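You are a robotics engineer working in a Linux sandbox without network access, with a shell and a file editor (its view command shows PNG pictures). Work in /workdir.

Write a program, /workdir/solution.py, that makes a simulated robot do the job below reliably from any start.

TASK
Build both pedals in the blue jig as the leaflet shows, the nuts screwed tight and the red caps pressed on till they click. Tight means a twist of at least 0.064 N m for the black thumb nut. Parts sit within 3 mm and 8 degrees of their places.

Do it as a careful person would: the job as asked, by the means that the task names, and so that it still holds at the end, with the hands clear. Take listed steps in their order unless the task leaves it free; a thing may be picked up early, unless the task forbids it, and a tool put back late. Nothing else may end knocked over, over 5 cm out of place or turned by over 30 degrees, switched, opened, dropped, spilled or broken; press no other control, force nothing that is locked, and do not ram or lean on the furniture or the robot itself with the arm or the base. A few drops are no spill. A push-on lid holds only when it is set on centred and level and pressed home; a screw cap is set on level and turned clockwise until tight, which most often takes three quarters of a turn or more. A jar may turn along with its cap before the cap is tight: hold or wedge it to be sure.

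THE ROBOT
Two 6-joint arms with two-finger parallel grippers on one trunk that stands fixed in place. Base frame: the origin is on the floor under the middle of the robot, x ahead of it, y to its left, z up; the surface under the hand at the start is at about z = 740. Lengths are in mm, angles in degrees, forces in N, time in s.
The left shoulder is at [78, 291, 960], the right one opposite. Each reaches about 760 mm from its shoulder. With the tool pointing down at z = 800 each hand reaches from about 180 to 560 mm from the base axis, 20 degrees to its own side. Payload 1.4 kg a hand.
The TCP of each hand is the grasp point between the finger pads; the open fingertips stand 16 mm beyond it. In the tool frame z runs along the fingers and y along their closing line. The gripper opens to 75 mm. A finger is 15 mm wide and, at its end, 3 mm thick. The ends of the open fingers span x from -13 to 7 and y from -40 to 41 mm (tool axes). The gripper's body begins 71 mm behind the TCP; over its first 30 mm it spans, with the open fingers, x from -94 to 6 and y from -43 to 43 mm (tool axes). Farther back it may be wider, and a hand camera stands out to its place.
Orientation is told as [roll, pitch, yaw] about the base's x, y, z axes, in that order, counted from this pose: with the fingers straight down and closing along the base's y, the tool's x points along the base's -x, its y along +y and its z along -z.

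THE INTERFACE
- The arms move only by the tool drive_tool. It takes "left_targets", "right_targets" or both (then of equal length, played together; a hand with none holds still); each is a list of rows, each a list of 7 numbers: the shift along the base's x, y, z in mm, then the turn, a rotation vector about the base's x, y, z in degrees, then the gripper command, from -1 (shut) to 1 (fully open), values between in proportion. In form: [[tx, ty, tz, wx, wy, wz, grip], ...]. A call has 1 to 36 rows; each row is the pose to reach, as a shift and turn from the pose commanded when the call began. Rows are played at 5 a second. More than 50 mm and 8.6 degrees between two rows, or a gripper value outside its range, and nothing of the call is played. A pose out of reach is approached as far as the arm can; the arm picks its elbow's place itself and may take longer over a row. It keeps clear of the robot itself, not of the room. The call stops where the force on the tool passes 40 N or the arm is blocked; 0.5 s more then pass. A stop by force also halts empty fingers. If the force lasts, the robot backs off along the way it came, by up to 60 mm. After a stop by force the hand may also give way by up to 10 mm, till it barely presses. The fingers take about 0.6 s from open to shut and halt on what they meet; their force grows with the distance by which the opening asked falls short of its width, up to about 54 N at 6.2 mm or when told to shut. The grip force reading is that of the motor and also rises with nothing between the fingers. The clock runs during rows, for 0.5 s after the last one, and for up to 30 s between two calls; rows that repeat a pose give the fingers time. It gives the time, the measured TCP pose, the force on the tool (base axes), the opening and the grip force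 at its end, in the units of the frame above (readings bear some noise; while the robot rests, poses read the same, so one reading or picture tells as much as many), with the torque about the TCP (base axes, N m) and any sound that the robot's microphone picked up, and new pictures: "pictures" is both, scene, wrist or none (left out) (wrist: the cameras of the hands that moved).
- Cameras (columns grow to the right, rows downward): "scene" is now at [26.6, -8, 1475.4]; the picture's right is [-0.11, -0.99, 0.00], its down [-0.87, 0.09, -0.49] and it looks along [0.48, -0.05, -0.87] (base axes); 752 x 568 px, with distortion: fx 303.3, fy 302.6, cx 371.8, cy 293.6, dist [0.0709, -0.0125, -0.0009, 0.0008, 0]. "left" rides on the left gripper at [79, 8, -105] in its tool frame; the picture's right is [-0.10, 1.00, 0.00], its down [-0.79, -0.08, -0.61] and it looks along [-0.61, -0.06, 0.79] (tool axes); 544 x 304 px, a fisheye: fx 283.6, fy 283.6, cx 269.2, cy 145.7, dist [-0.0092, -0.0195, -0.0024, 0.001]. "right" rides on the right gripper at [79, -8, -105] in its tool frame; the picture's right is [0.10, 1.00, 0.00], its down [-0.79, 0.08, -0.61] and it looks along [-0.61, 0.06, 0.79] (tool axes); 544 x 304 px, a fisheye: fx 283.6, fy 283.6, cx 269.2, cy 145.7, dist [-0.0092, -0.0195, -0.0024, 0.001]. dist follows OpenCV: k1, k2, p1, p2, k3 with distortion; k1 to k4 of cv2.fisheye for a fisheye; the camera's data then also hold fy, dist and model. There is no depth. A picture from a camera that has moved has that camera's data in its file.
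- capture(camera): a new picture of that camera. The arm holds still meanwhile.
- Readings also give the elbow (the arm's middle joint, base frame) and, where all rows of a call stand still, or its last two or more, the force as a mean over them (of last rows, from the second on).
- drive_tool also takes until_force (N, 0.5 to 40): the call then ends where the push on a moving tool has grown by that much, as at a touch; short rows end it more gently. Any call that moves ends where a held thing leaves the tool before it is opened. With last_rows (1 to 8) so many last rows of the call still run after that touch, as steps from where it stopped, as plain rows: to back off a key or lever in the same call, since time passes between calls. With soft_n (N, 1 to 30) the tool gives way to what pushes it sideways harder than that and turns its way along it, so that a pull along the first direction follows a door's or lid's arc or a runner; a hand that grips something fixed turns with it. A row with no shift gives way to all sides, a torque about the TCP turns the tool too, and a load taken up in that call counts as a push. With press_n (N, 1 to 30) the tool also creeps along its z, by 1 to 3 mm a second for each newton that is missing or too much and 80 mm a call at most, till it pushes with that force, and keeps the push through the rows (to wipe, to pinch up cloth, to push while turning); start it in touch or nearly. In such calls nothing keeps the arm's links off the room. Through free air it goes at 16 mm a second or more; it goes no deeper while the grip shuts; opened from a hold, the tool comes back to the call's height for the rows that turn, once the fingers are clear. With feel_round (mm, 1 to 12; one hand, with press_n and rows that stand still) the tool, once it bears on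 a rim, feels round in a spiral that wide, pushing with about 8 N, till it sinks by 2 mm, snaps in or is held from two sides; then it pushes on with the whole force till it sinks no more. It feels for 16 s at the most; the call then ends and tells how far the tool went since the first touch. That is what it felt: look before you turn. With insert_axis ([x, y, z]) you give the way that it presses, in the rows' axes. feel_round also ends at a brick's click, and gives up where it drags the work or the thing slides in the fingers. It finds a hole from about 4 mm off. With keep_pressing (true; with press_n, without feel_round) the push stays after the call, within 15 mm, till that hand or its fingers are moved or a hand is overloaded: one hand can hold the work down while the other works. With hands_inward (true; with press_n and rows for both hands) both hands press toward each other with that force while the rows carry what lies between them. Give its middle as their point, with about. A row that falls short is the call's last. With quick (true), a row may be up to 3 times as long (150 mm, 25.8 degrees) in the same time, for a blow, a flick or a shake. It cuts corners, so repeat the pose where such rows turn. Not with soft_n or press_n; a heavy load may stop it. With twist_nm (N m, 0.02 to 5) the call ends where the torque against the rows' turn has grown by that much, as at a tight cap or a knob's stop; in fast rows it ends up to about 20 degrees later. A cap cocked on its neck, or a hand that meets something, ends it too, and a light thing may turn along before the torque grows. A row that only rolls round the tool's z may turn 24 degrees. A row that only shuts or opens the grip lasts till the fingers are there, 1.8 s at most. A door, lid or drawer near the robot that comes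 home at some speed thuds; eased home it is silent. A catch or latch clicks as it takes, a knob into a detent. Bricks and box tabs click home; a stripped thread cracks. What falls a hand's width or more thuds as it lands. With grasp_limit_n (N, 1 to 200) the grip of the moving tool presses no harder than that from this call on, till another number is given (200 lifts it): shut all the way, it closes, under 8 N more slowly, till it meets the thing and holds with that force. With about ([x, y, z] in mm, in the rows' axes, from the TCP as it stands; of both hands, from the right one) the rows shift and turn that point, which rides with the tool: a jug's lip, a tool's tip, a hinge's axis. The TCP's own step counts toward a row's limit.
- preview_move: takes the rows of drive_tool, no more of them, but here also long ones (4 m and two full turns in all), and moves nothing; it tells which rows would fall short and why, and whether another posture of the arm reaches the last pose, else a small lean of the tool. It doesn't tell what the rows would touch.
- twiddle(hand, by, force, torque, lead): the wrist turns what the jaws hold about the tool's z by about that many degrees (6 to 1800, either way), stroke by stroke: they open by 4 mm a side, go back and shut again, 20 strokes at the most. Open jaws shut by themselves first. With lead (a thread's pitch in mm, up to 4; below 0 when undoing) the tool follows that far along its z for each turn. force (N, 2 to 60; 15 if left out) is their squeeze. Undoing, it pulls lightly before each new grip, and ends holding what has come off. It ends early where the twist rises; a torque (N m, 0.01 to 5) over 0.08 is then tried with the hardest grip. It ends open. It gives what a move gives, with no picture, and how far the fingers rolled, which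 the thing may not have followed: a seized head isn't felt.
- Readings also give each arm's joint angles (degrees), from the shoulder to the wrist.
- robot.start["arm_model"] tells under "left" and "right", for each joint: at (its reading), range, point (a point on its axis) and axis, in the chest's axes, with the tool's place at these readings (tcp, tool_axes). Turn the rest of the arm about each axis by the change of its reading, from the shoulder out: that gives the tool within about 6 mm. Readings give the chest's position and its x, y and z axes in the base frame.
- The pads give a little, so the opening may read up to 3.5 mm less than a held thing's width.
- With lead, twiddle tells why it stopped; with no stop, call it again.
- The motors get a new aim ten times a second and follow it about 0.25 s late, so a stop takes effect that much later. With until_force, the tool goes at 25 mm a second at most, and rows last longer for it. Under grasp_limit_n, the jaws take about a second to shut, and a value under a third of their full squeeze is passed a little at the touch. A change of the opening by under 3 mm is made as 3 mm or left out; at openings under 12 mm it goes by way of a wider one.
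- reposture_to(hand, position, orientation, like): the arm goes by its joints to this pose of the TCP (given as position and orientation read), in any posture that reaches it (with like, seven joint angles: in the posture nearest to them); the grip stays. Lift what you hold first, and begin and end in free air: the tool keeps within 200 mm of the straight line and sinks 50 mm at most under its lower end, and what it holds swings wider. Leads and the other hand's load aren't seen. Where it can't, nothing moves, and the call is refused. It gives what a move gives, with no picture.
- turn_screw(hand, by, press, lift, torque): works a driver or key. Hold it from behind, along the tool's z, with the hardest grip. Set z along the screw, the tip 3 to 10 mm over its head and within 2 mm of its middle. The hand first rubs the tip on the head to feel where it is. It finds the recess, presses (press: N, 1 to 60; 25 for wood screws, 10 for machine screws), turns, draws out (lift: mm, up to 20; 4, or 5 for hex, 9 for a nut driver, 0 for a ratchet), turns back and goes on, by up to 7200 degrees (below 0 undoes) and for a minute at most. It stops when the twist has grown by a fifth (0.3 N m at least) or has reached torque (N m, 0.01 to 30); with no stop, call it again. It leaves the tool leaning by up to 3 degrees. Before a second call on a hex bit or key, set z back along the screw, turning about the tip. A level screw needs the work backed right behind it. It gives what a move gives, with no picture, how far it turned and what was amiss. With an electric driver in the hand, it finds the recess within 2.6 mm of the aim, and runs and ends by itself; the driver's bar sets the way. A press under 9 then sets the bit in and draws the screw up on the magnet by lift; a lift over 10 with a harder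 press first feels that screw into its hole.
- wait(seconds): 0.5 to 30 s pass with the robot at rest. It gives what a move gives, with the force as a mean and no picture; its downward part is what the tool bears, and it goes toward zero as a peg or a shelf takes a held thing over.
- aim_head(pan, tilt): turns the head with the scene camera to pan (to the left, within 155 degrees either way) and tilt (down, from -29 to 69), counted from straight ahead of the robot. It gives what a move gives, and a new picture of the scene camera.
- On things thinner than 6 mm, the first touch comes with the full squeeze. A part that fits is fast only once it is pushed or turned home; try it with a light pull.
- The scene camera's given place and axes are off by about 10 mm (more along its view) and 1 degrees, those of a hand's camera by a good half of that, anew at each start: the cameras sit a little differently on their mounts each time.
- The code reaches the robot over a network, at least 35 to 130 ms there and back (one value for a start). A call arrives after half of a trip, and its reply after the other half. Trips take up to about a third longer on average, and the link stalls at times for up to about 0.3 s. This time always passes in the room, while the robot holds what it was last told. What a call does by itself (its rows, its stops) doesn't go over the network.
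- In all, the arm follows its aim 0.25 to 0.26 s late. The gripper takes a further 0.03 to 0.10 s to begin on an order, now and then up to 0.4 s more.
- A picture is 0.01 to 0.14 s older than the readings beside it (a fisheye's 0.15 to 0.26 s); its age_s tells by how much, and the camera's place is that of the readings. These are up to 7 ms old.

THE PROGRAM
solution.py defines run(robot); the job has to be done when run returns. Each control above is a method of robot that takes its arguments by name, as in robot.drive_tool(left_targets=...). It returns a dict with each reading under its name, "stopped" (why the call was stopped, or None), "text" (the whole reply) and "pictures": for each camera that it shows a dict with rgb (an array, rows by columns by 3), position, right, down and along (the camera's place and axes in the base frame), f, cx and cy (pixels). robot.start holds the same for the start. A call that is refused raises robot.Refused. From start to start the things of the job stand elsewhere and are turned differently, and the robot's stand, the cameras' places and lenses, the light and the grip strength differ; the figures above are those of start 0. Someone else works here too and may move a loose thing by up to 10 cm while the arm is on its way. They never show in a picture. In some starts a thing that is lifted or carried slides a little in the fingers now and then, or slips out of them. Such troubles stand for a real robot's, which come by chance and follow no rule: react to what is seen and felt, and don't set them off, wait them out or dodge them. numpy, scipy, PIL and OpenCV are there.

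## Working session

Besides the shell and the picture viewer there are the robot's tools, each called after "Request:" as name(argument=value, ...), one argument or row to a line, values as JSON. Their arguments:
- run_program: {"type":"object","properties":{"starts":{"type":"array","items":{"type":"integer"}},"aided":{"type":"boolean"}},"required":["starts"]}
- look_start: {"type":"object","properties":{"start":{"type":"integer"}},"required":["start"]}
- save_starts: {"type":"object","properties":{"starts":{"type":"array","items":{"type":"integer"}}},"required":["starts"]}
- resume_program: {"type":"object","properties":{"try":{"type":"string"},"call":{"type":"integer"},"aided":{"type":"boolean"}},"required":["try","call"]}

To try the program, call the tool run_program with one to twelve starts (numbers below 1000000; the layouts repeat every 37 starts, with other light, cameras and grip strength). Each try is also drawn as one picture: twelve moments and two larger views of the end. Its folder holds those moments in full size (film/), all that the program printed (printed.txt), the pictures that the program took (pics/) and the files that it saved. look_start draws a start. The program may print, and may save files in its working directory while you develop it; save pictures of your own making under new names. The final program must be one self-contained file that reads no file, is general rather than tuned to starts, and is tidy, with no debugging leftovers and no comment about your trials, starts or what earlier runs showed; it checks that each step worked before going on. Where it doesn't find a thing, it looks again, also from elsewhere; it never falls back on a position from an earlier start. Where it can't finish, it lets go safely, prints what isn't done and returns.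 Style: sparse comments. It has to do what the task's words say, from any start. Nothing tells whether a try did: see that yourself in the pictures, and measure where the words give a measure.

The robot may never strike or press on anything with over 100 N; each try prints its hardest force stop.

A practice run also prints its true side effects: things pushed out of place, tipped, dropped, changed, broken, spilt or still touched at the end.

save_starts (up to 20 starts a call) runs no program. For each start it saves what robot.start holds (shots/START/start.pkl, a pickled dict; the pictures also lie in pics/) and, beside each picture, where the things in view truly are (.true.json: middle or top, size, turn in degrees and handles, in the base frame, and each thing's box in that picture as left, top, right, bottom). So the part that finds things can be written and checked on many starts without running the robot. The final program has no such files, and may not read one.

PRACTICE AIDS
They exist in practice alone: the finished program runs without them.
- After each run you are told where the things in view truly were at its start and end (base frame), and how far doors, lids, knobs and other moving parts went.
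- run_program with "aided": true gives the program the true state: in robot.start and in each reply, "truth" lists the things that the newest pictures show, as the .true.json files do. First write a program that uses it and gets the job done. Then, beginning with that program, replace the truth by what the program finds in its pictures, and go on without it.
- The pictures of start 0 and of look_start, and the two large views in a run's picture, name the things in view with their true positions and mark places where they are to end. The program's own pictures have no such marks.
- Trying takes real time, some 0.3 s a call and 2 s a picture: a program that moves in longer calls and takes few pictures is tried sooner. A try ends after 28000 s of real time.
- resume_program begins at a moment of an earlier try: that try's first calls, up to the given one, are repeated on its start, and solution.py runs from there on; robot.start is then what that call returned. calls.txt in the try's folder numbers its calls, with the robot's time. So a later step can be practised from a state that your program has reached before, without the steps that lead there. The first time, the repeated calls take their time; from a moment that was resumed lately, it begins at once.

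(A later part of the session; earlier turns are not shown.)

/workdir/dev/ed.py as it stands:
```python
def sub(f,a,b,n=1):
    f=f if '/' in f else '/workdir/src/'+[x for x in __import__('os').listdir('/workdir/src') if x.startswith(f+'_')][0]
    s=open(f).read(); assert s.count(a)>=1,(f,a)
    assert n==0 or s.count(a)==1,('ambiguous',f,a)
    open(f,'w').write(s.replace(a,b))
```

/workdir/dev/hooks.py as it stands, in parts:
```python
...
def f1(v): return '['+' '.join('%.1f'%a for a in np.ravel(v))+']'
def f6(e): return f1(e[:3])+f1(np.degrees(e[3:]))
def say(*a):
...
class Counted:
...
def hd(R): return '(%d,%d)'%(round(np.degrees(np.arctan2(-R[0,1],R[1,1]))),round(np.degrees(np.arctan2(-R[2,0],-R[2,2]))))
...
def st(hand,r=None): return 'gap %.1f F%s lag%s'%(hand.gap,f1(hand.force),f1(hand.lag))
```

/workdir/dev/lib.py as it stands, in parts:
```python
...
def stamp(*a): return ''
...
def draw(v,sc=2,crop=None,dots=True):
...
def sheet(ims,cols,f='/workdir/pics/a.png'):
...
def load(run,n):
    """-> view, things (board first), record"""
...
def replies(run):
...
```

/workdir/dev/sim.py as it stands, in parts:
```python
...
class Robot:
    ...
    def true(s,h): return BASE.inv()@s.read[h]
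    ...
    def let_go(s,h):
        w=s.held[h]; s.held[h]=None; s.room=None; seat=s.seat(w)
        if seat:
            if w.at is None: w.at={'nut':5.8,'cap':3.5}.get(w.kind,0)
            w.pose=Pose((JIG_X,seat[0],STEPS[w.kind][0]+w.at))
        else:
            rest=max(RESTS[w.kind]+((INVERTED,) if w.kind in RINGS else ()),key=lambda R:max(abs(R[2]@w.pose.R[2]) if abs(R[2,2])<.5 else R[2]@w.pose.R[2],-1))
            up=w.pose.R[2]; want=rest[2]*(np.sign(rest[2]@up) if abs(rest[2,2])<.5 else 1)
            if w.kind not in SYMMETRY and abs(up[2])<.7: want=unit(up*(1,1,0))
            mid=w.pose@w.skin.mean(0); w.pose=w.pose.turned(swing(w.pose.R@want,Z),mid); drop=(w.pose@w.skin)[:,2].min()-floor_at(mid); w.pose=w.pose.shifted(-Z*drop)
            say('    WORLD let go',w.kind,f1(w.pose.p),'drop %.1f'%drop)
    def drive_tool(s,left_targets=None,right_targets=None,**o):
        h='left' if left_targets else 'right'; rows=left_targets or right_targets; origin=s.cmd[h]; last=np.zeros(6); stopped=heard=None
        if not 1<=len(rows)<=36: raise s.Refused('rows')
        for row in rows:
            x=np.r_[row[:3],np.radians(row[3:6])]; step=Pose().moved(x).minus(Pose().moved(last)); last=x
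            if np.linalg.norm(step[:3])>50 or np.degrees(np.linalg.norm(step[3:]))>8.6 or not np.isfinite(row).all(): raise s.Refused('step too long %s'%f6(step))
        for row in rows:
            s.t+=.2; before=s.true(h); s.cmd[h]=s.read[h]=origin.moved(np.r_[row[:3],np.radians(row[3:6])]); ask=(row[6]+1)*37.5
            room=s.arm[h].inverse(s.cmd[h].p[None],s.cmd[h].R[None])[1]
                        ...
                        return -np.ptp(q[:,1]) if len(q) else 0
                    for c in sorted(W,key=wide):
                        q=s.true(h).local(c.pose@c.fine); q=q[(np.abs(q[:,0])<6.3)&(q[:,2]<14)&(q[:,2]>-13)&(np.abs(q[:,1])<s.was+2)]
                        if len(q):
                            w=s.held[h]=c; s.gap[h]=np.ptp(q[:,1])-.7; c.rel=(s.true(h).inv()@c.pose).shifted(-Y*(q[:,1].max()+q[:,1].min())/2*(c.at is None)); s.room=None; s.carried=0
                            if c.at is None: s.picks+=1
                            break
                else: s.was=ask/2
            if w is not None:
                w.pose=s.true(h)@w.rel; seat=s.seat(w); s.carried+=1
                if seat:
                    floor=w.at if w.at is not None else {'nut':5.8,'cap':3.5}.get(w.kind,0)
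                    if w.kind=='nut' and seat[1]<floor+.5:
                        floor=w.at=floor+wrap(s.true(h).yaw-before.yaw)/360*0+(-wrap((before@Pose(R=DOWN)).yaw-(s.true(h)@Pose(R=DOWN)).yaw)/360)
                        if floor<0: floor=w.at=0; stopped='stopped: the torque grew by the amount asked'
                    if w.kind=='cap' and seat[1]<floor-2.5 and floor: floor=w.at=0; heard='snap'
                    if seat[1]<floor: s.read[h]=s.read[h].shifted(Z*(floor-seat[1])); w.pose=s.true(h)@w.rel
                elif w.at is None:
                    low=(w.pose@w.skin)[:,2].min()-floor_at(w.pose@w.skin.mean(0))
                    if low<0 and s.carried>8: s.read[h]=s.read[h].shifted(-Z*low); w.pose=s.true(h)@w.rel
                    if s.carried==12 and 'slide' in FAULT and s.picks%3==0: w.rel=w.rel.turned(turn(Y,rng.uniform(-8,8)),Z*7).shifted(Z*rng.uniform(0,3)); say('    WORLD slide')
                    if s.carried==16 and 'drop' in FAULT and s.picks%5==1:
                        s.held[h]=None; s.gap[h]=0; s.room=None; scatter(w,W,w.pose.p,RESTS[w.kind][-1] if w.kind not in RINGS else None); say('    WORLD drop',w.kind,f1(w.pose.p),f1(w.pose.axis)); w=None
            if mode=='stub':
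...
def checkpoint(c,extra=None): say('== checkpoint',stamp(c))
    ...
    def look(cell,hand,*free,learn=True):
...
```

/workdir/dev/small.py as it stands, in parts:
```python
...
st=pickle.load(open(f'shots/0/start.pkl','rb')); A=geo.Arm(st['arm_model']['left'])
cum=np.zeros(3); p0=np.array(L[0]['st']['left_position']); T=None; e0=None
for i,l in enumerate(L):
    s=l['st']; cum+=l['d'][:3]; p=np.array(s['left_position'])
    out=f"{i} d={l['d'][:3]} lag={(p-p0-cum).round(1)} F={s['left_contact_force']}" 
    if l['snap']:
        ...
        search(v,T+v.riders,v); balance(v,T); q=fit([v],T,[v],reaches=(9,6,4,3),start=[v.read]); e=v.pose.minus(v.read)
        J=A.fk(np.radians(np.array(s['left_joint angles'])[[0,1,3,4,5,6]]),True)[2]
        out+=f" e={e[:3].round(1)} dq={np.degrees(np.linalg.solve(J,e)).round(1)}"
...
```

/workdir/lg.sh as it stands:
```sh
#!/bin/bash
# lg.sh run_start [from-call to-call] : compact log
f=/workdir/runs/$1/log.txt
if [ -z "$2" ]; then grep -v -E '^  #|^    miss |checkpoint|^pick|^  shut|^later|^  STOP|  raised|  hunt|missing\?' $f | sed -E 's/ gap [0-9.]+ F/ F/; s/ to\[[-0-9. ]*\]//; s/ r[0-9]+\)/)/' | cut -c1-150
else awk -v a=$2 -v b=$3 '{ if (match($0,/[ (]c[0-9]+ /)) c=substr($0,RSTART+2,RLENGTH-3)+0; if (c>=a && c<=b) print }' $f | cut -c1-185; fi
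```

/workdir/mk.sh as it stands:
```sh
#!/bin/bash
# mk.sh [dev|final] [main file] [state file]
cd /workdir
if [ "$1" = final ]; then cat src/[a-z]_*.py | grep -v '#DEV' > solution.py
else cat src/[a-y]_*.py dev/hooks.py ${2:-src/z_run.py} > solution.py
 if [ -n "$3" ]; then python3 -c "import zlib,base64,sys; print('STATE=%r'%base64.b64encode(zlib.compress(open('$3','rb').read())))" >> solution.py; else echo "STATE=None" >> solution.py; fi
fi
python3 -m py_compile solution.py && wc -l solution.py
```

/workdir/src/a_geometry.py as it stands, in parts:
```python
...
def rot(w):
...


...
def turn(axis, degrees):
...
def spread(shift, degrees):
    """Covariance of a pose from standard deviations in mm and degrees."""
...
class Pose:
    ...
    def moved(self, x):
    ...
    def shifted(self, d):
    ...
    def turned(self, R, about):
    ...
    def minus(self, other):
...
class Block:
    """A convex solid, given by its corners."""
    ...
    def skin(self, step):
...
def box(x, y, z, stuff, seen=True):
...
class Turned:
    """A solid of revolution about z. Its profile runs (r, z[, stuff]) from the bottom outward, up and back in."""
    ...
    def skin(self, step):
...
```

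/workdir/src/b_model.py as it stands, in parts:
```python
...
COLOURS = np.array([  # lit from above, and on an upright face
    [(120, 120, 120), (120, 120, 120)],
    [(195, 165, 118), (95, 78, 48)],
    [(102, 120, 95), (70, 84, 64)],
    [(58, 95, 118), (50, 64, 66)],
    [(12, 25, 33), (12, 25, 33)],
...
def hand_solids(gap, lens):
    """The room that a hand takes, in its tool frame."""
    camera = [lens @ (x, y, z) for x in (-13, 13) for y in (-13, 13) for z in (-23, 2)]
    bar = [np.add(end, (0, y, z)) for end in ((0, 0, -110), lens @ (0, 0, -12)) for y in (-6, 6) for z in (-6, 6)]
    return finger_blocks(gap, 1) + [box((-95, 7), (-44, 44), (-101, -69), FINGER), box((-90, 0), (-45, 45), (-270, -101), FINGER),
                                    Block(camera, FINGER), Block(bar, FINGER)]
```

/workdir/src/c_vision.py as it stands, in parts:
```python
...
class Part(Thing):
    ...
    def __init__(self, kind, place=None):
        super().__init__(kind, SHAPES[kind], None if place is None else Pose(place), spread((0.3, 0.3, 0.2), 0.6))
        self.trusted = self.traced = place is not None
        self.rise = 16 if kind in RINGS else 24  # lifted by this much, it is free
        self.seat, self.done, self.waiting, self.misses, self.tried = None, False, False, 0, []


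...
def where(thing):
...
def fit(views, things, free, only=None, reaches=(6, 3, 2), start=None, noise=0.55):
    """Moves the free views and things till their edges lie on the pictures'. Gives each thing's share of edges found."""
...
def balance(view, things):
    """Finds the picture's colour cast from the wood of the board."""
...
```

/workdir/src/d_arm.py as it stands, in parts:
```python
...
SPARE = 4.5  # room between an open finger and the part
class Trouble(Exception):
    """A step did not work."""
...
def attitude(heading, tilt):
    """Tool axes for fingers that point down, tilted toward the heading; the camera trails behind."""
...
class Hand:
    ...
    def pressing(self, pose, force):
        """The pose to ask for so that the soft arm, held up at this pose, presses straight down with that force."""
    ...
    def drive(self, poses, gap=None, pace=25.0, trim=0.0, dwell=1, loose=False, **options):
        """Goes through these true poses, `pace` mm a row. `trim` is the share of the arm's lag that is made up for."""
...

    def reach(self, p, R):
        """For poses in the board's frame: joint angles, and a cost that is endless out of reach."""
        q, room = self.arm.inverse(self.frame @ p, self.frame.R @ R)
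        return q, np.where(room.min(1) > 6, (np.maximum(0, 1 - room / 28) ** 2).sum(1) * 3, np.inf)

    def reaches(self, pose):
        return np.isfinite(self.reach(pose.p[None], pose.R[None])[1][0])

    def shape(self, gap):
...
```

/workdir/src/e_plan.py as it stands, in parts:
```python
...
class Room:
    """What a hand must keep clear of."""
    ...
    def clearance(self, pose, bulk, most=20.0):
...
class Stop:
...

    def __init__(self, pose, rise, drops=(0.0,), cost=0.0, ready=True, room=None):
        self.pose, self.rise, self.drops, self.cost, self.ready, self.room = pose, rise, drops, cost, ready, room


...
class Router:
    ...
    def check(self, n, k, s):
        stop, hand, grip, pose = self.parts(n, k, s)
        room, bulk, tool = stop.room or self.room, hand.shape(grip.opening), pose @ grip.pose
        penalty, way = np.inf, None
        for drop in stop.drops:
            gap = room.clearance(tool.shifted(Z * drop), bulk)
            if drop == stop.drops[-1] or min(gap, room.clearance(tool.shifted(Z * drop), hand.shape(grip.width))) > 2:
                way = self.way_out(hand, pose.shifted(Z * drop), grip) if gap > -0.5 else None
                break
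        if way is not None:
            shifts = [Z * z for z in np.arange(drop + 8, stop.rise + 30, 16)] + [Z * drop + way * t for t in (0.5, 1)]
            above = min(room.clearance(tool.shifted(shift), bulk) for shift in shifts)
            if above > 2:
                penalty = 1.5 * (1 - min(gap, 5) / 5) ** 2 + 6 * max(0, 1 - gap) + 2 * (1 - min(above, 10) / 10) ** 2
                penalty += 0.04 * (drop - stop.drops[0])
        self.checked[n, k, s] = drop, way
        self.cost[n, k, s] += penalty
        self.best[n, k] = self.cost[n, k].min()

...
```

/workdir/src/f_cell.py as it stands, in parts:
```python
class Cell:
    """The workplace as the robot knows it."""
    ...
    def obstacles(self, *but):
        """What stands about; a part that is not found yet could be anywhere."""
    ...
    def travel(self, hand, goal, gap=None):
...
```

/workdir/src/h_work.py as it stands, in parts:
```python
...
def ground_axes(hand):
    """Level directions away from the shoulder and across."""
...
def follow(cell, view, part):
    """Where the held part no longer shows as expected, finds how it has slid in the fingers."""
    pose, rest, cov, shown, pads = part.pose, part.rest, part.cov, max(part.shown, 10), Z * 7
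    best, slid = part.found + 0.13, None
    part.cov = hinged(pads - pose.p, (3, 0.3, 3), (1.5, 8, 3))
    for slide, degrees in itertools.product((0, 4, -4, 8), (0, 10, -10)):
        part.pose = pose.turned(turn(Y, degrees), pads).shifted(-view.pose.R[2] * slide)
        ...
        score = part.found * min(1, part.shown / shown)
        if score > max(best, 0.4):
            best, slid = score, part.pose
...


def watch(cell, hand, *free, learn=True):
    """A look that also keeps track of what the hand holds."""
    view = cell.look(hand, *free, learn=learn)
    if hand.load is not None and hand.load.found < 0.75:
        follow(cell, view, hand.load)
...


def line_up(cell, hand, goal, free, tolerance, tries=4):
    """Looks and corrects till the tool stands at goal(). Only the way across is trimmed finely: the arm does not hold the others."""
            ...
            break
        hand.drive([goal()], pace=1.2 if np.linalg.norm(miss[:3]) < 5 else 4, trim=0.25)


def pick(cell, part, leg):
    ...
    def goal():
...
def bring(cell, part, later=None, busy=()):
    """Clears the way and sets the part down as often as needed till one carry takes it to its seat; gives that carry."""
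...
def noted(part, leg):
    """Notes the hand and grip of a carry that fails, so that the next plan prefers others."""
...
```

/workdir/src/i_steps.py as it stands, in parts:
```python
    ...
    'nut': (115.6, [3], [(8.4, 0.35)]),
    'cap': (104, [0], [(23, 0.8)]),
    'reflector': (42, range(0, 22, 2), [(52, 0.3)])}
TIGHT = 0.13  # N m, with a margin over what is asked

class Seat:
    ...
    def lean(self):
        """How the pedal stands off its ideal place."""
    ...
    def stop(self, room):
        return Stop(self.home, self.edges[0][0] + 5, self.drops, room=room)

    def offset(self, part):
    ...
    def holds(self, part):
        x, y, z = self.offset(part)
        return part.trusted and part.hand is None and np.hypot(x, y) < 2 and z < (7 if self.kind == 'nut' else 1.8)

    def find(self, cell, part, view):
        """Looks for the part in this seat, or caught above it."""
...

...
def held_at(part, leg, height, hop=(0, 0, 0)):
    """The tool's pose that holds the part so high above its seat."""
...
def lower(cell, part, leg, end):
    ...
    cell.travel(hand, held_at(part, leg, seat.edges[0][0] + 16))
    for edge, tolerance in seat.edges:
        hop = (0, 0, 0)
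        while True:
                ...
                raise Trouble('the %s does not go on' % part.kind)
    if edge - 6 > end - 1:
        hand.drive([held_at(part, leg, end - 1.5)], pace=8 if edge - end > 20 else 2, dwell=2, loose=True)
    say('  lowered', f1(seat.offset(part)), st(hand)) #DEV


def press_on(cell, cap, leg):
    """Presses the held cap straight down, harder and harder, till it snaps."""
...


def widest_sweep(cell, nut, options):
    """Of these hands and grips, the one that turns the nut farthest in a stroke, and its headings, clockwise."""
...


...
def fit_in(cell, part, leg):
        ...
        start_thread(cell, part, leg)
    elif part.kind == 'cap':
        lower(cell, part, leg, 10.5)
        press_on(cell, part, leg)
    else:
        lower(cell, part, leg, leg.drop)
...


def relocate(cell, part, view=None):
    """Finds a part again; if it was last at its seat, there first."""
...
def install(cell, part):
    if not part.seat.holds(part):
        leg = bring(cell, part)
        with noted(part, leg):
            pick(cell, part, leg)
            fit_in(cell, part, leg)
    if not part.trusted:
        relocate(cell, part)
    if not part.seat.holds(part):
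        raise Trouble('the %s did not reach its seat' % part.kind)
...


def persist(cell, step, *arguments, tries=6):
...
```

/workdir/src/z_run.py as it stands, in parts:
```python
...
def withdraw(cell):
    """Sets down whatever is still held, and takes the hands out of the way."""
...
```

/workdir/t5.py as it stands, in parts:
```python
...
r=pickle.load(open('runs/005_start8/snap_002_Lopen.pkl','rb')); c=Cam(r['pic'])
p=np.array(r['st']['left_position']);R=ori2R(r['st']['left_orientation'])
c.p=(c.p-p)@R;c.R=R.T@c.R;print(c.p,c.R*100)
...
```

View /workdir/pics/a.png

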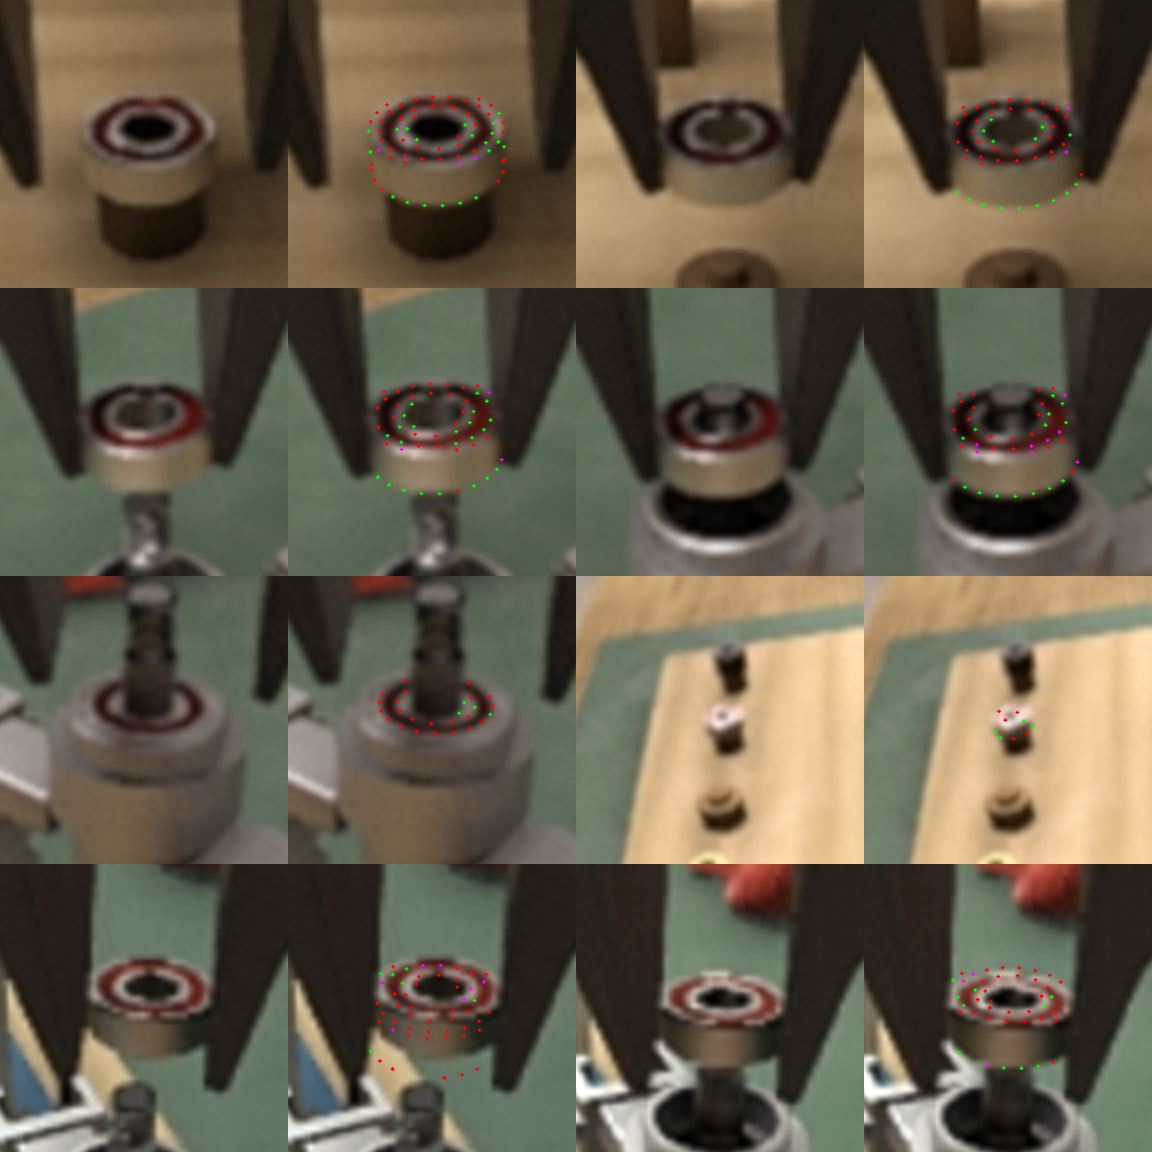

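```bash
cd /workdir && export OMP_NUM_THREADS=1 && cp -r src bak/src_0900 && cat > e1.py <<'E'
exec(open('/workdir/dev/ed.py').read())
sub('b',"""box((-90, 0), (-45, 45), (-270, -101), FINGER),
                                    Block(camera, FINGER), Block(bar, FINGER)]""","""box((-90, 0), (-45, 45), (-270, -101), FINGER),
                                    box((0, 24), (-12, 12), (-101, -68), FINGER), Block(camera, FINGER), Block(bar, FINGER)]""")
sub('e',"""cost=0.0, ready=True, room=None):
        self.pose, self.rise, self.drops, self.cost, self.ready, self.room = pose, rise, drops, cost, ready, room""",
"""cost=0.0, ready=True, room=None, drop_cost=0.04):
        self.pose, self.rise, self.drops, self.cost, self.ready, self.room = pose, rise, drops, cost, ready, room
        self.drop_cost = drop_cost""")
sub('e',"penalty += 0.04 * (drop - stop.drops[0])","penalty += stop.drop_cost * (drop - stop.drops[0])")
sub('i',"self.drops, room=room)","self.drops, room=room, drop_cost=0.2 if self.kind == 'seal' else 0.04)")
sub('i',"TIGHT = 0.13","TOES = {'seal': 14, 'large bearing': 14, 'small bearing': 9, 'bush': 8.5, 'cap': 9}  # the fingers' gap when their tips press\nTIGHT = 0.13")
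s=open('/workdir/src/i_steps.py').read()
a=s.index('def press_on('); b=s.index('def widest_sweep(')
s=s[:a]+'''def pusher(cell, part, rise):
    """A hand, and its pose in the pedal's frame when the fingertips have pushed the part home."""
    top, room, options = part.seat.home @ (Z * part.skin[:, 2].max()), Room(cell.obstacles(part)), []
    for hand, heading, tilt in itertools.product(cell.hands, range(-135, 136, 15), range(-15, 46, 5)):
        R = attitude(heading, tilt)
        pose = Pose(top - R @ (0.3 + np.clip(tilt, -6, 6), 0, 14), R)
        cost = hand.reach(pose.p + np.outer((-10, rise), Z), np.array([R, R]))[1].mean() + ((tilt - 5) / 25) ** 2
        options.append((cost + hand.parked + np.linalg.norm(pose.minus(hand.pose)[3:]) / 2, hand, pose))
    for cost, hand, pose in sorted(options, key=lambda option: option[0]):
        bulk = hand.shape(TOES[part.kind] + 8)
        if np.isfinite(cost) and all(room.clearance(pose.shifted(Z * z), bulk) > 2 for z in np.arange(3, rise, 10)):
            return hand, pose
    raise Trouble('no hand can push the %s home' % part.kind)


def push_home(cell, part):
    """Bears on the part with the fingertips, harder and harder: on a ring till it is down, on a cap till it snaps."""
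    seat, gap, cap = part.seat, TOES[part.kind], part.kind == 'cap'
    height, rise = seat.offset(part)[2], max(18, 136 - seat.home.p[2] - part.skin[:, 2].max())
    hand, pose = pusher(cell, part, rise)
    say('push', part.kind, hand.side, hd(pose.R), 'h %.1f' % height, stamp(cell)) #DEV

    def above(height):
        return (seat.lean() @ pose).shifted(Z * height)

    cell.travel(hand, above(rise), gap + 8)
    hand.drive([above(height + 6)], pace=8)
    line_up(cell, hand, lambda: above(height + 6), seat.guides, 0.8, 2)
    hand.drive([above(height + 3), above(height)], gap, pace=1.5, loose=True)
    rest, drift, hand.sounds = above(0), np.zeros(6), ''
    for force in range(6, 36, 4) if cap else (6, 10, 14, 18):
        aim = hand.pressing(above(np.clip(hand.pose.p[2] - rest.p[2], 0, height)), force).moved(-drift)
        around = [aim.shifted(turn(Z, a) @ X * force / 4) for a in range(0, 360, 45) if force > 6 and not cap]
        hand.drive([aim, *around, aim], pace=3, loose=True)
        drift += 0.7 * hand.pose.minus(rest) * (1, 1, 0, 1, 1, 0)
        say('  press', force, f6(hand.pose.minus(rest)), st(hand), hand.sounds) #DEV
        part.snapped = 'snap' in hand.sounds or 'click' in hand.sounds
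        if part.snapped if cap else hand.pose.p[2] < rest.p[2] + 0.5:
            break
    hand.drive([hand.pose, above(height + 4)], pace=5, dwell=0, loose=True)
    hand.drive([], 2 * part.skin[:, 0].max() + 2 * SPARE, dwell=1)
    seat.find(cell, part, cell.look(hand))
    hand.drive([above(rise)], pace=10, loose=True)


'''+s[b:]
open('/workdir/src/i_steps.py','w').write(s)
sub('i',"""    elif part.kind == 'cap':
        lower(cell, part, leg, 10.5)
        press_on(cell, part, leg)
""","")
sub('i',"'cap': (104, [0], [(23, 0.8)]),","'cap': (104, [3], [(23, 0.8), (7, 0.5)]),")
sub('i',"""    def find(self, cell""","""    def caught(self, part):
        \"\"\"Whether the part is on the pedal, but has yet to be pushed home.\"\"\"
        x, y, z = self.offset(part)
        on = part.trusted and part.hand is None and np.hypot(x, y) < 2.5 and z < self.edges[-1 if self.kind == 'cap' else 0][0] - 1.5
        return on and self.kind in TOES and not self.holds(part)

    def find(self, cell""")
sub('i',"""        return part.trusted and part.hand is None and np.hypot(x, y) < 2 and z < (7 if self.kind == 'nut' else 1.8)""",
"""        down = part.snapped if self.kind == 'cap' else z < (7 if self.kind == 'nut' else 1.8)
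        return part.trusted and part.hand is None and np.hypot(x, y) < 2 and down""")
sub('c',"self.seat, self.done, self.waiting, self.misses, self.tried = None, False, False, 0, []","self.seat, self.misses, self.tried = None, 0, []\n        self.waiting = self.snapped = self.done = False")
sub('i',"""    if not part.seat.holds(part):
        leg = bring(cell, part)
        with noted(part, leg):
            pick(cell, part, leg)
            fit_in(cell, part, leg)
    if not part.trusted:
        relocate(cell, part)
""","""    if not part.seat.holds(part) and not part.seat.caught(part):
        leg = bring(cell, part)
        with noted(part, leg):
            pick(cell, part, leg)
            fit_in(cell, part, leg)
    if not part.trusted:
        relocate(cell, part)
    if part.seat.caught(part):
        push_home(cell, part)
    if not part.trusted:
        relocate(cell, part)
""")
sub('i',"""    for edge, tolerance in seat.edges:
        hop""","""    for edge, tolerance in [(edge, tolerance) for edge, tolerance in seat.edges if edge > end + 2]:
        hop""")
sub('h',"""    for slide, degrees in itertools.product((0, 4, -4, 8), (0, 10, -10)):""","""    for slide, degrees in itertools.product((0, 4, -4, 8), (0, 10, -10)):""")
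sub('h',"if score > max(best, 0.4):","if score > max(best, 0.55):")
sub('h',"    if hand.load is not None and hand.load.found < 0.75:","    if learn and hand.load is not None and hand.load.found < 0.75:")
E
python3 e1.py && cat > dev/x6.py <<'E'


def ring(k, n, r):
    return turn(Z, 360 * k / n) @ X * r

def strategies(hand, part, leg, edge):
    A = ground_axes(hand)
    def at(shift, depth, tilt=np.zeros(3)):
        return base[0].turned(rot(np.radians(tilt)), base[1]).shifted(shift - Z * depth)
    base = [None, None]
    def feel(r):
        def go(k):
            if k: return False
            hand.drive([at(np.zeros(3), 0.5)], loose=True, dwell=0)
            rep = hand.drive([], dwell=2, press_n=8, feel_round=r, insert_axis=[0, 0, -1])
            hand.sent = hand.read
            say('      ', [l[:230] for l in rep['text'].split('\n') if 'fe' in l and 'finger_gap' not in l])
            return True
        return go
    def rows(f):
        def go(k):
            hand.drive([f(i) for i in range(12 * k, 12 * k + 12)] + [at(np.zeros(3), 4)], pace=60, loose=True, dwell=0)
            return True
        return go
    S = {'feel2': feel(2), 'feel4': feel(4),
         'spiral': rows(lambda i: at(ring(i, 8, 1.5 + 4.5 * i / 36), 2.5)),
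         'raster': rows(lambda i: at(A[1] * 6 * np.sign(np.sin((i + .5) * np.pi / 2)) + A[0] * 2.5 * np.sin(i * np.pi / 12), 2.5)),
         'wobble': rows(lambda i: at(np.zeros(3), 5, ring(i, 8, 2 + 1.5 * i / 36))),
         'lean': rows(lambda i: at(-ring(i, 12, 3 + 2 * i / 36), 3.5, np.cross(Z, ring(i, 12, 3)))),
         'pulse': rows(lambda i: at(ring(i // 2, 6.5, 0.8 + 2.2 * i / 36), 5.5 if i % 2 else -1.0)),
         'twist': rows(lambda i: at(ring(i, 12, 1.5 + 2 * i / 36), 5, Z * 4 * (-1) ** i))}
    return S, base

def trials(cell, part, leg, edge, count, names, span):
    hand, seat = leg.hand, part.seat
    S, base = strategies(hand, part, leg, edge)
    rng = np.random.default_rng(int(abs(cell.base.p[0]) * 100))
    tally, n, m = {k: [0, 0] for k in names}, 0, 0
    order = list(rng.permutation(names))
    while n < count and m < 2 * count:
        hop = (rng.uniform(-1, 1) * span, rng.uniform(-.6, .6) * span, 0)
        hand.drive([hand.pose.shifted(Z * (edge + 4 - seat.offset(part)[2]))], pace=4, loose=True, dwell=0)
        if m % 4 == 0:
            hand.drive([held_at(part, leg, edge + 5)], pace=3)
            watch(cell, hand, part, *seat.guides)
        m += 1
        hand.drive([held_at(part, leg, edge + 3, hop), held_at(part, leg, edge - 4.5, hop)], pace=2, dwell=1, loose=True)
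        h0 = seat.offset(part)[2]
        if h0 < edge - 2:
            say('TRIAL', part.kind, 'direct', f1(hop[:2]), '%.1f' % h0); continue
        name = order[n] if n < len(order) else max(names, key=lambda k: rng.beta(1 + tally[k][0], 1 + tally[k][1]))
        n += 1
        base[:] = hand.pose, where(part).p
        t0, hs = cell.robot.time, []
        for k in range(3):
            if not S[name](k): break
            hs.append(seat.offset(part)[2])
            if hs[-1] < h0 - 1.8: break
        ok = hs[-1] < h0 - 1.8
        tally[name][0] += ok * (1.0, .8, .6)[len(hs) - 1]; tally[name][1] += 1 - ok * (1.0, .8, .6)[len(hs) - 1]
        say('TRIAL', part.kind, name, 'OK' if ok else 'no', f1(hop[:2]), '%.1f' % h0, f1(hs), 't%.0f' % (cell.robot.time - t0), st(hand), stamp(cell))
    hand.drive([hand.pose.shifted(Z * (edge + 4 - seat.offset(part)[2]))], pace=4, loose=True, dwell=0)
    names = sorted(names, key=lambda k: -(1 + tally[k][0]) / (2 + sum(tally[k])))
    for name in names[:3] * 3:
        hand.drive([held_at(part, leg, edge + 3), held_at(part, leg, edge - 4.5)], pace=2, dwell=1, loose=True)
        base[:] = hand.pose, where(part).p
        for k in range(3):
            if seat.offset(part)[2] < edge - 2.2: return names
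            S[name](k)
        if seat.offset(part)[2] < edge - 2.2: return names
    return names

_lower = lower
BEST = []
def lower(cell, part, leg, end):
    seat = part.seat
    if part.kind not in ('body', 'bush'): return _lower(cell, part, leg, end)
    edges = seat.edges
    seat.edges = edges[:2] if part.kind == 'body' else edges[:1]
    _lower(cell, part, leg, 20 if part.kind == 'body' else 12)
    seat.edges = edges
    checkpoint(cell, (part, leg))
    if part.kind == 'body':
        BEST[:] = trials(cell, part, leg, 7, 22, ['feel2', 'feel4', 'spiral', 'raster', 'wobble', 'lean', 'pulse', 'twist'], 0.9)
    else:
        trials(cell, part, leg, 7, 6, BEST[:4], 0.8)
    leg.hand.drive([held_at(part, leg, end - 1.5)], pace=2, dwell=2, loose=True)

def run(robot):
    robot = Counted(robot)
    cell = Cell(robot)
    try:
        persist(cell, allot)
        side = 1 if int(cell.base.p[0] * 10) % 2 else -1
        for kind in ['spindle', 'seal', 'large bearing', 'body', 'small bearing', 'bush', 'cap']:
            part = [p for p in cell.parts if p.kind == kind and p.seat.home.p[1] * side > 0][0]
            persist(cell, install, part, tries=3)
            checkpoint(cell)
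    except Trouble as t:
        say('Stopped', t)
    withdraw(cell)
E
./mk.sh dev && python3 dev/sim.py stub 1 | tail -5; grep -E 'push|press|TROUBLE|END|collision|route seal' off/stub_1/log.txt | head -40
```

```text
2225 solution.py
Trying again: the cap did not reach its seat
Giving up: the cap did not reach its seat
Stopped: a step failed 6 times
Not fitted: reflector, reflector, reflector, reflector, cap, cap
stub 1  placed 14 of 20 sim t 933 cpu 59 looks 130 {'TROUBLE': 6, 'WORLD coll': 246}
route seal l(-45,35)(-30,35) g[0.0 2.0] d8 to[149.8 64.0] 3.8  (c58 t108 r12)
route seal r(75,-25)(120,-25) g[0.0 2.0] d4 to[149.8 -64.0] 3.5  (c73 t134 r20)
push cap right (30,20) h 3.5 (c408 t801 r56)
    WORLD collision -0.3 right [148.9 63.4 146.0]
    WORLD collision -0.4 right [148.0 62.7 144.1]
    WORLD collision -0.4 right [148.0 62.7 144.1]
    WORLD collision -0.4 right [148.0 62.7 144.1]
  press 6 [-2.8 -1.8 -2.2][-0.6 0.9 0.0] gap 9.0 F[0.0 0.0 0.0] lag[0.0 0.0 0.0] 
    WORLD collision -0.8 right [148.0 62.7 141.6]
    WORLD collision -1.1 right [148.0 62.7 139.2]
    WORLD collision -1.5 right [148.0 62.7 136.7]
    WORLD collision -1.5 right [148.0 62.7 136.7]
    WORLD collision -1.5 right [148.0 62.7 136.7]
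  press 10 [-2.8 -1.8 -9.6][-0.6 0.9 0.0] gap 9.0 F[0.0 0.0 0.0] lag[0.0 0.0 0.0] 
    WORLD collision -2.0 right [148.1 62.7 134.8]
    WORLD collision -2.5 right [148.1 62.7 132.9]
    WORLD collision -2.5 right [148.1 62.7 132.9]
    WORLD collision -2.5 right [148.1 62.7 132.9]
  press 14 [-2.7 -1.8 -13.4][-0.6 0.9 0.0] gap 9.0 F[0.0 0.0 0.0] lag[0.0 0.0 0.0] 
    WORLD collision -2.8 right [148.1 62.7 131.0]
    WORLD collision -3.1 right [148.1 62.7 129.1]
    WORLD collision -3.1 right [148.1 62.7 129.1]
    WORLD collision -3.1 right [148.1 62.7 129.1]
  press 18 [-2.7 -1.8 -17.2][-0.6 0.9 0.0] gap 9.0 F[0.0 0.0 0.0] lag[0.0 0.0 0.0] 
    WORLD collision -3.2 right [148.1 62.7 127.2]
    WORLD collision -3.2 right [148.1 62.7 125.2]
    WORLD collision -3.2 right [148.1 62.7 125.2]
    WORLD collision -3.2 right [148.1 62.7 125.2]
  press 22 [-2.7 -1.8 -21.1][-0.6 0.9 0.0] gap 9.0 F[0.0 0.0 0.0] lag[0.0 0.0 0.0] 
    WORLD collision -2.7 right [148.1 62.7 123.3]
    WORLD collision -2.6 right [148.1 62.7 121.4]
    WORLD collision -2.6 right [148.1 62.7 121.4]
    WORLD collision -2.6 right [148.1 62.7 121.4]
  press 26 [-2.7 -1.8 -24.9][-0.6 0.9 0.0] gap 9.0 F[0.0 0.0 0.0] lag[0.0 0.0 0.0] 
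    WORLD collision -2.8 right [148.1 62.7 119.5]
    WORLD collision -3.7 right [148.1 62.7 117.6]
    WORLD collision -3.7 right [148.1 62.7 117.6]
    WORLD collision -3.7 right [148.1 62.7 117.6]
  press 30 [-2.7 -1.8 -28.7][-0.6 0.9 0.0] gap 9.0 F[0.0 0.0 0.0] lag[0.0 0.0 0.0] 
    WORLD collision -4.2 right [148.1 62.7 115.7]
```

```bash
cd /workdir && export OMP_NUM_THREADS=1 && ./lg.sh 019_start4 82 102; cat > t15.py <<'E'
exec(open('/workdir/dev/lib.py').read())
for n,name,k,r in replies('019_start4'):
    if 92<=n<=102 and name=='drive_tool':
        print(n,len(k['left_targets']),f1(k['left_targets'][-1]),f1(r['left_position']),f1(r['left_orientation']),f1(r['left_joint angles']),f1(r['left_contact_force']),f1(100*np.array(r['left_moment'])),r['stopped'])
ims=[]
for n in (33,34,35):
    try: v,T,r=load('019_start4',n)
    except Exception as e: continue
    ims.append(draw(v,1.3,dots=False)); print(n,r['call'])
sheet(ims,2)
E
python3 t15.py
```

```text
TROUBLE the seal did not reach its seat (c82 t192 r424)
route seal l(-135,-17)(-135,-15) g[0.0 2.0] d8 to[149.8 64.0] 2.2  (c82 t192 r428)
pick seal [149.8 64.0 31.4] l(-135,-17)(-135,-15) g[0.0 2.0] d8 to[149.8 64.0] (c82 t192 r428)
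  #28 c85 l 940 0.83 e[0.6 0.8 -0.3][0.0 0.3 0.1] | seal 36 0.73 d[-1.2 -0.4 0.3][0.6 -1.3 -0.0]
  #29 c87 l 945 0.76 e[-0.1 -0.1 -0.2][-0.0 0.2 -0.1] | seal 39 0.56 d[0.7 0.2 -0.1][-0.4 0.8 0.0]
    miss -0.3 -1.1 1.2 [0.1 -0.6 -0.1] gap 32.1 F[0.4 -0.4 0.4] lag[0.1 -0.6 1.4]
  #30 c89 l 946 0.76 e[0.1 0.3 -0.2][0.1 0.1 0.1] | seal 39 0.47 d[0.3 0.1 -0.1][0.0 0.2 0.0]
    miss -0.2 -0.5 -0.2 [0.1 -0.4 -0.1] gap 32.1 F[0.4 -0.8 -0.3] lag[-0.1 -0.5 -0.2]
  shut gap 22.3 F[1.7 -1.7 1.2] lag[0.1 0.1 0.2]
  #31 c92 l 929 0.87 e[0.7 0.2 -1.3][0.2 0.1 0.1] | seal 58 0.51 d[-0.7 -0.2 -0.0][-0.2 5.9 -0.1]
    SLID [-1.0 0.0 1.9][-1.6 4.0 -0.5] 0.69
  #32 c95 l 1083 0.83 e[0.5 0.3 1.1][-0.0 0.1 0.1] | seal 60 0.65 d[0.2 -0.0 -0.1][-0.7 0.1 -0.1] | spindle 54 0.84 d[-0.0 -0.2 0.0][-0.1 0.1 0.0]
    miss -0.3 1.0 1.5 [-0.1 -0.8 0.0] gap 22.3 F[2.4 -2.0 0.4] lag[-0.1 0.3 0.2]
  #33 c97 l 1066 0.83 e[0.3 0.0 0.3][-0.0 0.0 -0.0] | seal 58 0.64 d[-0.0 -0.0 0.0][-0.0 -0.1 -0.0] | spindle 53 0.83 d[-0.0 -0.0 -0.0][-0.0 0.0 -0.0]
    miss 0.2 0.2 0.4 [-0.0 -0.1 0.0] gap 22.3 F[-0.2 0.0 0.9] lag[0.3 0.5 0.2]
  edge 100 at 93.6 [-0.4 -0.0] gap 22.3 F[2.2 -0.8 0.7] lag[-0.1 0.4 -0.3]
  lowered [0.7 2.0 17.6] gap 22.3 F[-0.3 -4.5 17.6] lag[0.2 1.3 11.2]
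  #34 c101 l 961 0.76 e[-0.1 -1.0 2.5][0.2 -0.2 -0.3]
  in seat seal [0.7 0.1 -1.0] 0.63 48 True
== checkpoint (c102 t232 r543) {'drive_tool': 383, 'aim_head': 4, 'capture': 110}
route seal r(45,20)(15,20) g[0.0 2.0] d20 to[149.8 -64.0] 1.3  (c102 t232 r546)
pick seal [0.0 -155.0 10.0] r(45,20)(15,20) g[0.0 2.0] d20 to[149.8 -64.0] (c102 t232 r546)
93 3 [3.3 3.1 12.7 -7.5 9.4 -0.2 -1.0] [482.4 84.6 907.6] [0.0 3.9 -136.6] [33.5 44.6 0.0 60.0 74.5 93.8 -103.1] [5.5 -5.0 0.3] [2.0 -1.0 4.0] None
94 5 [0.2 0.2 -10.8 -0.0 0.0 0.0 -1.0] [482.4 85.0 896.5] [-0.1 3.9 -136.6] [33.5 44.8 0.0 62.1 72.3 93.8 -103.1] [2.4 -2.0 0.4] [1.0 -1.0 3.0] None
96 3 [-0.5 -1.1 -1.4 0.3 0.7 -0.2 -1.0] [482.3 84.2 895.2] [-0.7 3.5 -136.6] [33.5 45.7 0.0 60.8 73.4 93.5 -103.1] [-0.2 0.0 0.9] [5.0 -1.0 -1.0] None
98 8 [-0.4 -0.5 -11.7 0.1 -0.0 -0.0 -1.0] [481.5 83.6 883.0] [-0.9 3.4 -136.7] [33.6 46.1 0.0 62.9 71.2 93.6 -103.1] [2.2 -0.8 0.7] [3.0 0.0 -3.0] None
99 13 [-0.2 -0.3 -87.5 0.0 0.0 0.0 -1.0] [481.6 84.2 807.0] [-1.0 4.5 -136.6] [33.9 50.3 0.0 73.2 56.4 94.6 -102.7] [-0.3 -4.5 17.6] [-7.0 29.0 -2.0] None
100 4 [0.0 0.0 0.0 0.0 0.0 0.0 -0.1] [487.2 88.1 807.8] [-0.7 6.7 -136.5] [33.8 50.3 0.0 73.6 55.3 96.6 -102.7] [0.4 -1.1 14.0] [-1.0 -4.0 -3.0] None
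102 13 [6.6 5.6 118.1 2.1 -2.4 0.3 -0.1] [488.2 88.7 912.8] [-0.9 6.7 -136.4] [33.7 45.7 0.0 57.5 76.2 96.7 -102.7] [-3.9 2.1 -1.5] [1.0 -6.0 4.0] None
33 97
34 101
35 105
```

```bash
cd /workdir && export OMP_NUM_THREADS=1 && cat > e1.py <<'E'
exec(open('/workdir/dev/ed.py').read())
sub('b',"box((0, 24), (-12, 12), (-101, -68), FINGER), ","")
sub('d',"""    def reach(self, p, R):""","""    def reach(self, p, R, margin=6):""")
sub('d',"np.where(room.min(1) > 6,","np.where(room.min(1) > margin,")
sub('d',"""    def reaches(self, pose):
        return np.isfinite(self.reach(pose.p[None], pose.R[None])[1][0])""","""    def reaches(self, pose, margin=6):
        return np.isfinite(self.reach(pose.p[None], pose.R[None], margin)[1][0])""")
sub('h',"""        hand.drive([goal()], pace=1.2""","""        if not hand.reaches(goal(), 0):
            raise Trouble('the %s hand cannot line up' % hand.side)
        hand.drive([goal()], pace=1.2""")
sub('i',"""    if edge - 6 > end - 1:
""","""    if edge - 6 > end - 1:
        room, bulk = Room(cell.obstacles()), hand.shape(leg.grip.opening)
        end = next((drop for drop in seat.drops if drop >= end and room.clearance(held_at(part, leg, drop), bulk) > 0.5), end)
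""")
sub('i',"""        if part.snapped if cap else hand.pose.p[2] < rest.p[2] + 0.5:""","""        if part.snapped or hand.pose.p[2] < rest.p[2] + (-7 if cap else 0.5):""")
sub('i',"part.snapped = 'snap' in hand.sounds or 'click' in hand.sounds","part.snapped = cap and ('snap' in hand.sounds or 'click' in hand.sounds)")
sub('/workdir/dev/sim.py',"""            if w is not None:
                w.pose=s.true(h)@w.rel; seat""","""            if w is None and s.gap[h]<15:
                toe=min((s.true(h)@(x,0,14) for x in (6.3,-5.7)),key=lambda p:p[2])
                for c in W:
                    if c.at is not None and c.kind in TOES and np.hypot(*(toe-c.pose.p)[:2])<12:
                        deep=c.pose.p[2]+c.skin[:,2].max()-toe[2]
                        if c.at and deep>9: c.pose=c.pose.shifted(-Z*c.at); deep-=c.at; c.at=0; heard='snap' if c.kind=='cap' else None
                        if deep>0: s.read[h]=s.read[h].shifted(Z*deep); toe=toe+Z*deep
            if w is not None:
                w.pose=s.true(h)@w.rel; seat""")
sub('/workdir/dev/sim.py',"if w.at is None: w.at={'nut':5.8,'cap':3.5}.get(w.kind,0)","if w.at is None: w.at={'nut':5.8,'cap':3.5,'small bearing':5.5,'seal':8*(N%2),'bush':6.8*(N%2)}.get(w.kind,0)")
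sub('/workdir/dev/sim.py',"if w.kind=='cap' and seat[1]<floor-2.5 and floor: floor=w.at=0; heard='snap'","pass")
E
python3 e1.py && python3 dev/sim.py stub 1 | tail -5; grep -E 'push|press|TROUBLE|END|collision|route seal' off/stub_1/log.txt | uniq | head -50
```

```text
Both pedals are built.
stub 1  placed 20 of 20 sim t 1046 cpu 58 looks 160 {'WORLD coll': 133}
route seal l(-45,35)(-30,35) g[0.0 2.0] d8 to[149.8 64.0] 3.8  (c58 t108 r11)
push seal left (-30,35) h 8.0 (c73 t134 r12)
  press 6 [-5.5 3.9 8.1][1.0 1.3 -0.0] gap 14.0 F[0.0 0.0 0.0] lag[0.0 -0.0 7.5] 
    WORLD collision -1.8 left [141.9 69.3 43.2]
    WORLD collision -1.8 left [142.0 69.3 43.2]
    WORLD collision -1.4 left [144.5 69.3 43.2]
    WORLD collision -1.6 left [143.7 71.0 43.2]
    WORLD collision -1.6 left [142.0 71.8 43.2]
    WORLD collision -1.7 left [140.2 71.0 43.2]
    WORLD collision -1.8 left [139.5 69.3 43.2]
    WORLD collision -1.3 left [140.2 67.5 43.2]
    WORLD collision -1.5 left [142.0 66.8 43.2]
    WORLD collision -1.2 left [143.7 67.5 43.2]
    WORLD collision -1.8 left [142.0 69.3 43.2]
  press 10 [-5.3 3.8 0.1][0.9 1.3 -0.1] gap 14.0 F[0.0 0.0 0.0] lag[0.0 -0.0 4.4] 
    WORLD collision -1.7 left [141.9 69.2 43.2]
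    WORLD collision -0.8 left [143.7 67.9 47.1]
route seal r(45,-15)(120,-15) g[0.0 2.0] d4 to[149.8 -64.0] 2.5  (c83 t150 r17)
push seal right (120,-15) h 8.0 (c99 t182 r19)
    WORLD collision -1.0 right [147.6 -65.5 51.0]
  press 6 [-3.2 0.1 8.0][0.2 0.9 -0.0] gap 14.0 F[0.0 0.0 0.0] lag[0.0 0.0 4.7] 
    WORLD collision -0.9 right [147.6 -65.5 51.0]
    WORLD collision -0.9 right [147.7 -65.5 51.0]
    WORLD collision -1.0 right [145.9 -63.7 51.0]
    WORLD collision -2.0 right [145.2 -65.5 51.0]
    WORLD collision -2.2 right [145.9 -67.3 51.0]
    WORLD collision -1.4 right [147.7 -68.0 51.0]
    WORLD collision -0.2 right [149.4 -67.3 51.0]
    WORLD collision -0.9 right [147.7 -65.5 51.0]
  press 10 [-3.1 0.1 8.0][0.2 0.9 -0.0] gap 14.0 F[0.0 0.0 0.0] lag[0.0 0.0 7.9] 
    WORLD collision -1.9 right [147.7 -65.5 43.0]
    WORLD collision -2.0 right [147.7 -65.5 43.0]
    WORLD collision -1.9 right [149.5 -65.5 43.0]
    WORLD collision -1.5 right [151.2 -65.5 43.0]
    WORLD collision -1.8 right [150.2 -63.1 43.0]
    WORLD collision -1.9 right [147.7 -62.0 43.0]
    WORLD collision -1.9 right [145.2 -63.1 43.0]
    WORLD collision -2.1 right [144.2 -65.5 43.0]
    WORLD collision -3.0 right [145.2 -68.0 43.0]
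    WORLD collision -2.0 right [147.7 -69.0 43.0]
    WORLD collision -1.6 right [150.2 -68.0 43.0]
    WORLD collision -1.9 right [149.0 -66.8 43.0]
    WORLD collision -2.0 right [147.7 -65.5 43.0]
  press 14 [-3.0 0.1 -0.0][0.2 0.8 -0.0] gap 14.0 F[0.0 0.0 0.0] lag[0.0 0.0 3.1] 
    WORLD collision -2.0 right [147.7 -65.5 43.0]
    WORLD collision -1.2 right [148.7 -65.5 47.0]
push small bearing right (45,15) h 5.5 (c199 t351 r32)
    WORLD collision -0.2 right [148.9 -63.4 128.6]
  press 6 [-2.7 -1.1 5.5][-0.3 0.8 -0.0] gap 9.0 F[0.0 0.0 0.0] lag[0.0 0.0 4.4] 
    WORLD collision -0.2 right [148.9 -63.3 128.6]
```

```bash
cd /workdir && export OMP_NUM_THREADS=1 && cat > t16.py <<'E'
exec(open('/workdir/dev/lib.py').read())
D=[]
for run in ('019_start0','019_start4','019_start19'):
    for f in sorted(glob.glob('/workdir/runs/%s/look_*.pkl'%run)):
        n=int(f[-7:-4]); r=pickle.load(open(f,'rb'))
        if run=='019_start19' and n>96: continue
        if not any(p[0]=='small bearing' and (p[3] or p[5]) for p in r['parts']): continue
        v,T,r=load(run,n); balance(v,T)
        for t in T:
            if t.kind=='small bearing' and (t.hand is not None or t.free): D.append((v,T,t,t.pose,'held' if t.hand else 'free'))
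print(len(D)); D=D[::2]
def score(ri,ro,col,steel):
    COLOURS[ROSE]=col; COLOURS[STEEL]=steel
    sol=[Turned([(3.65,0),(8.5,0),(8.5,6),(ro,6,ROSE),(ri,6),(3.65,6),(3.65,0)],STEEL)]
    out={'held':[],'free':[]}
    for v,T,t,p,k in D:
        t.solids=sol; t.pose=p; t.cov=spread(.5,1.5)
        fit([v],T,[t],only=[t],reaches=(2,2)); out[k].append((t.found,t.shown))
    return [np.mean(out[k],0) for k in out]
st0=COLOURS[STEEL].copy()
for ri,ro in ((4.95,7.2),(4.6,7.2),(5.3,7.2),(4.95,7.6),(5.3,7.6),(4.95,6.9),(5.3,7.9)):
    for col in ((170,45,45),(110,28,25),(70,16,14)):
        for k,steel in enumerate((st0,[(110,100,92),(112,96,72)],[(170,160,150),(112,96,72)])):
            print(ri,ro,col,k,*score(ri,ro,col,steel),flush=True)
E
nohup python3 t16.py > o1.txt 2>&1 &
cd /workdir && ./mk.sh dev dev/x6.py
```

```text
2283 solution.py
```

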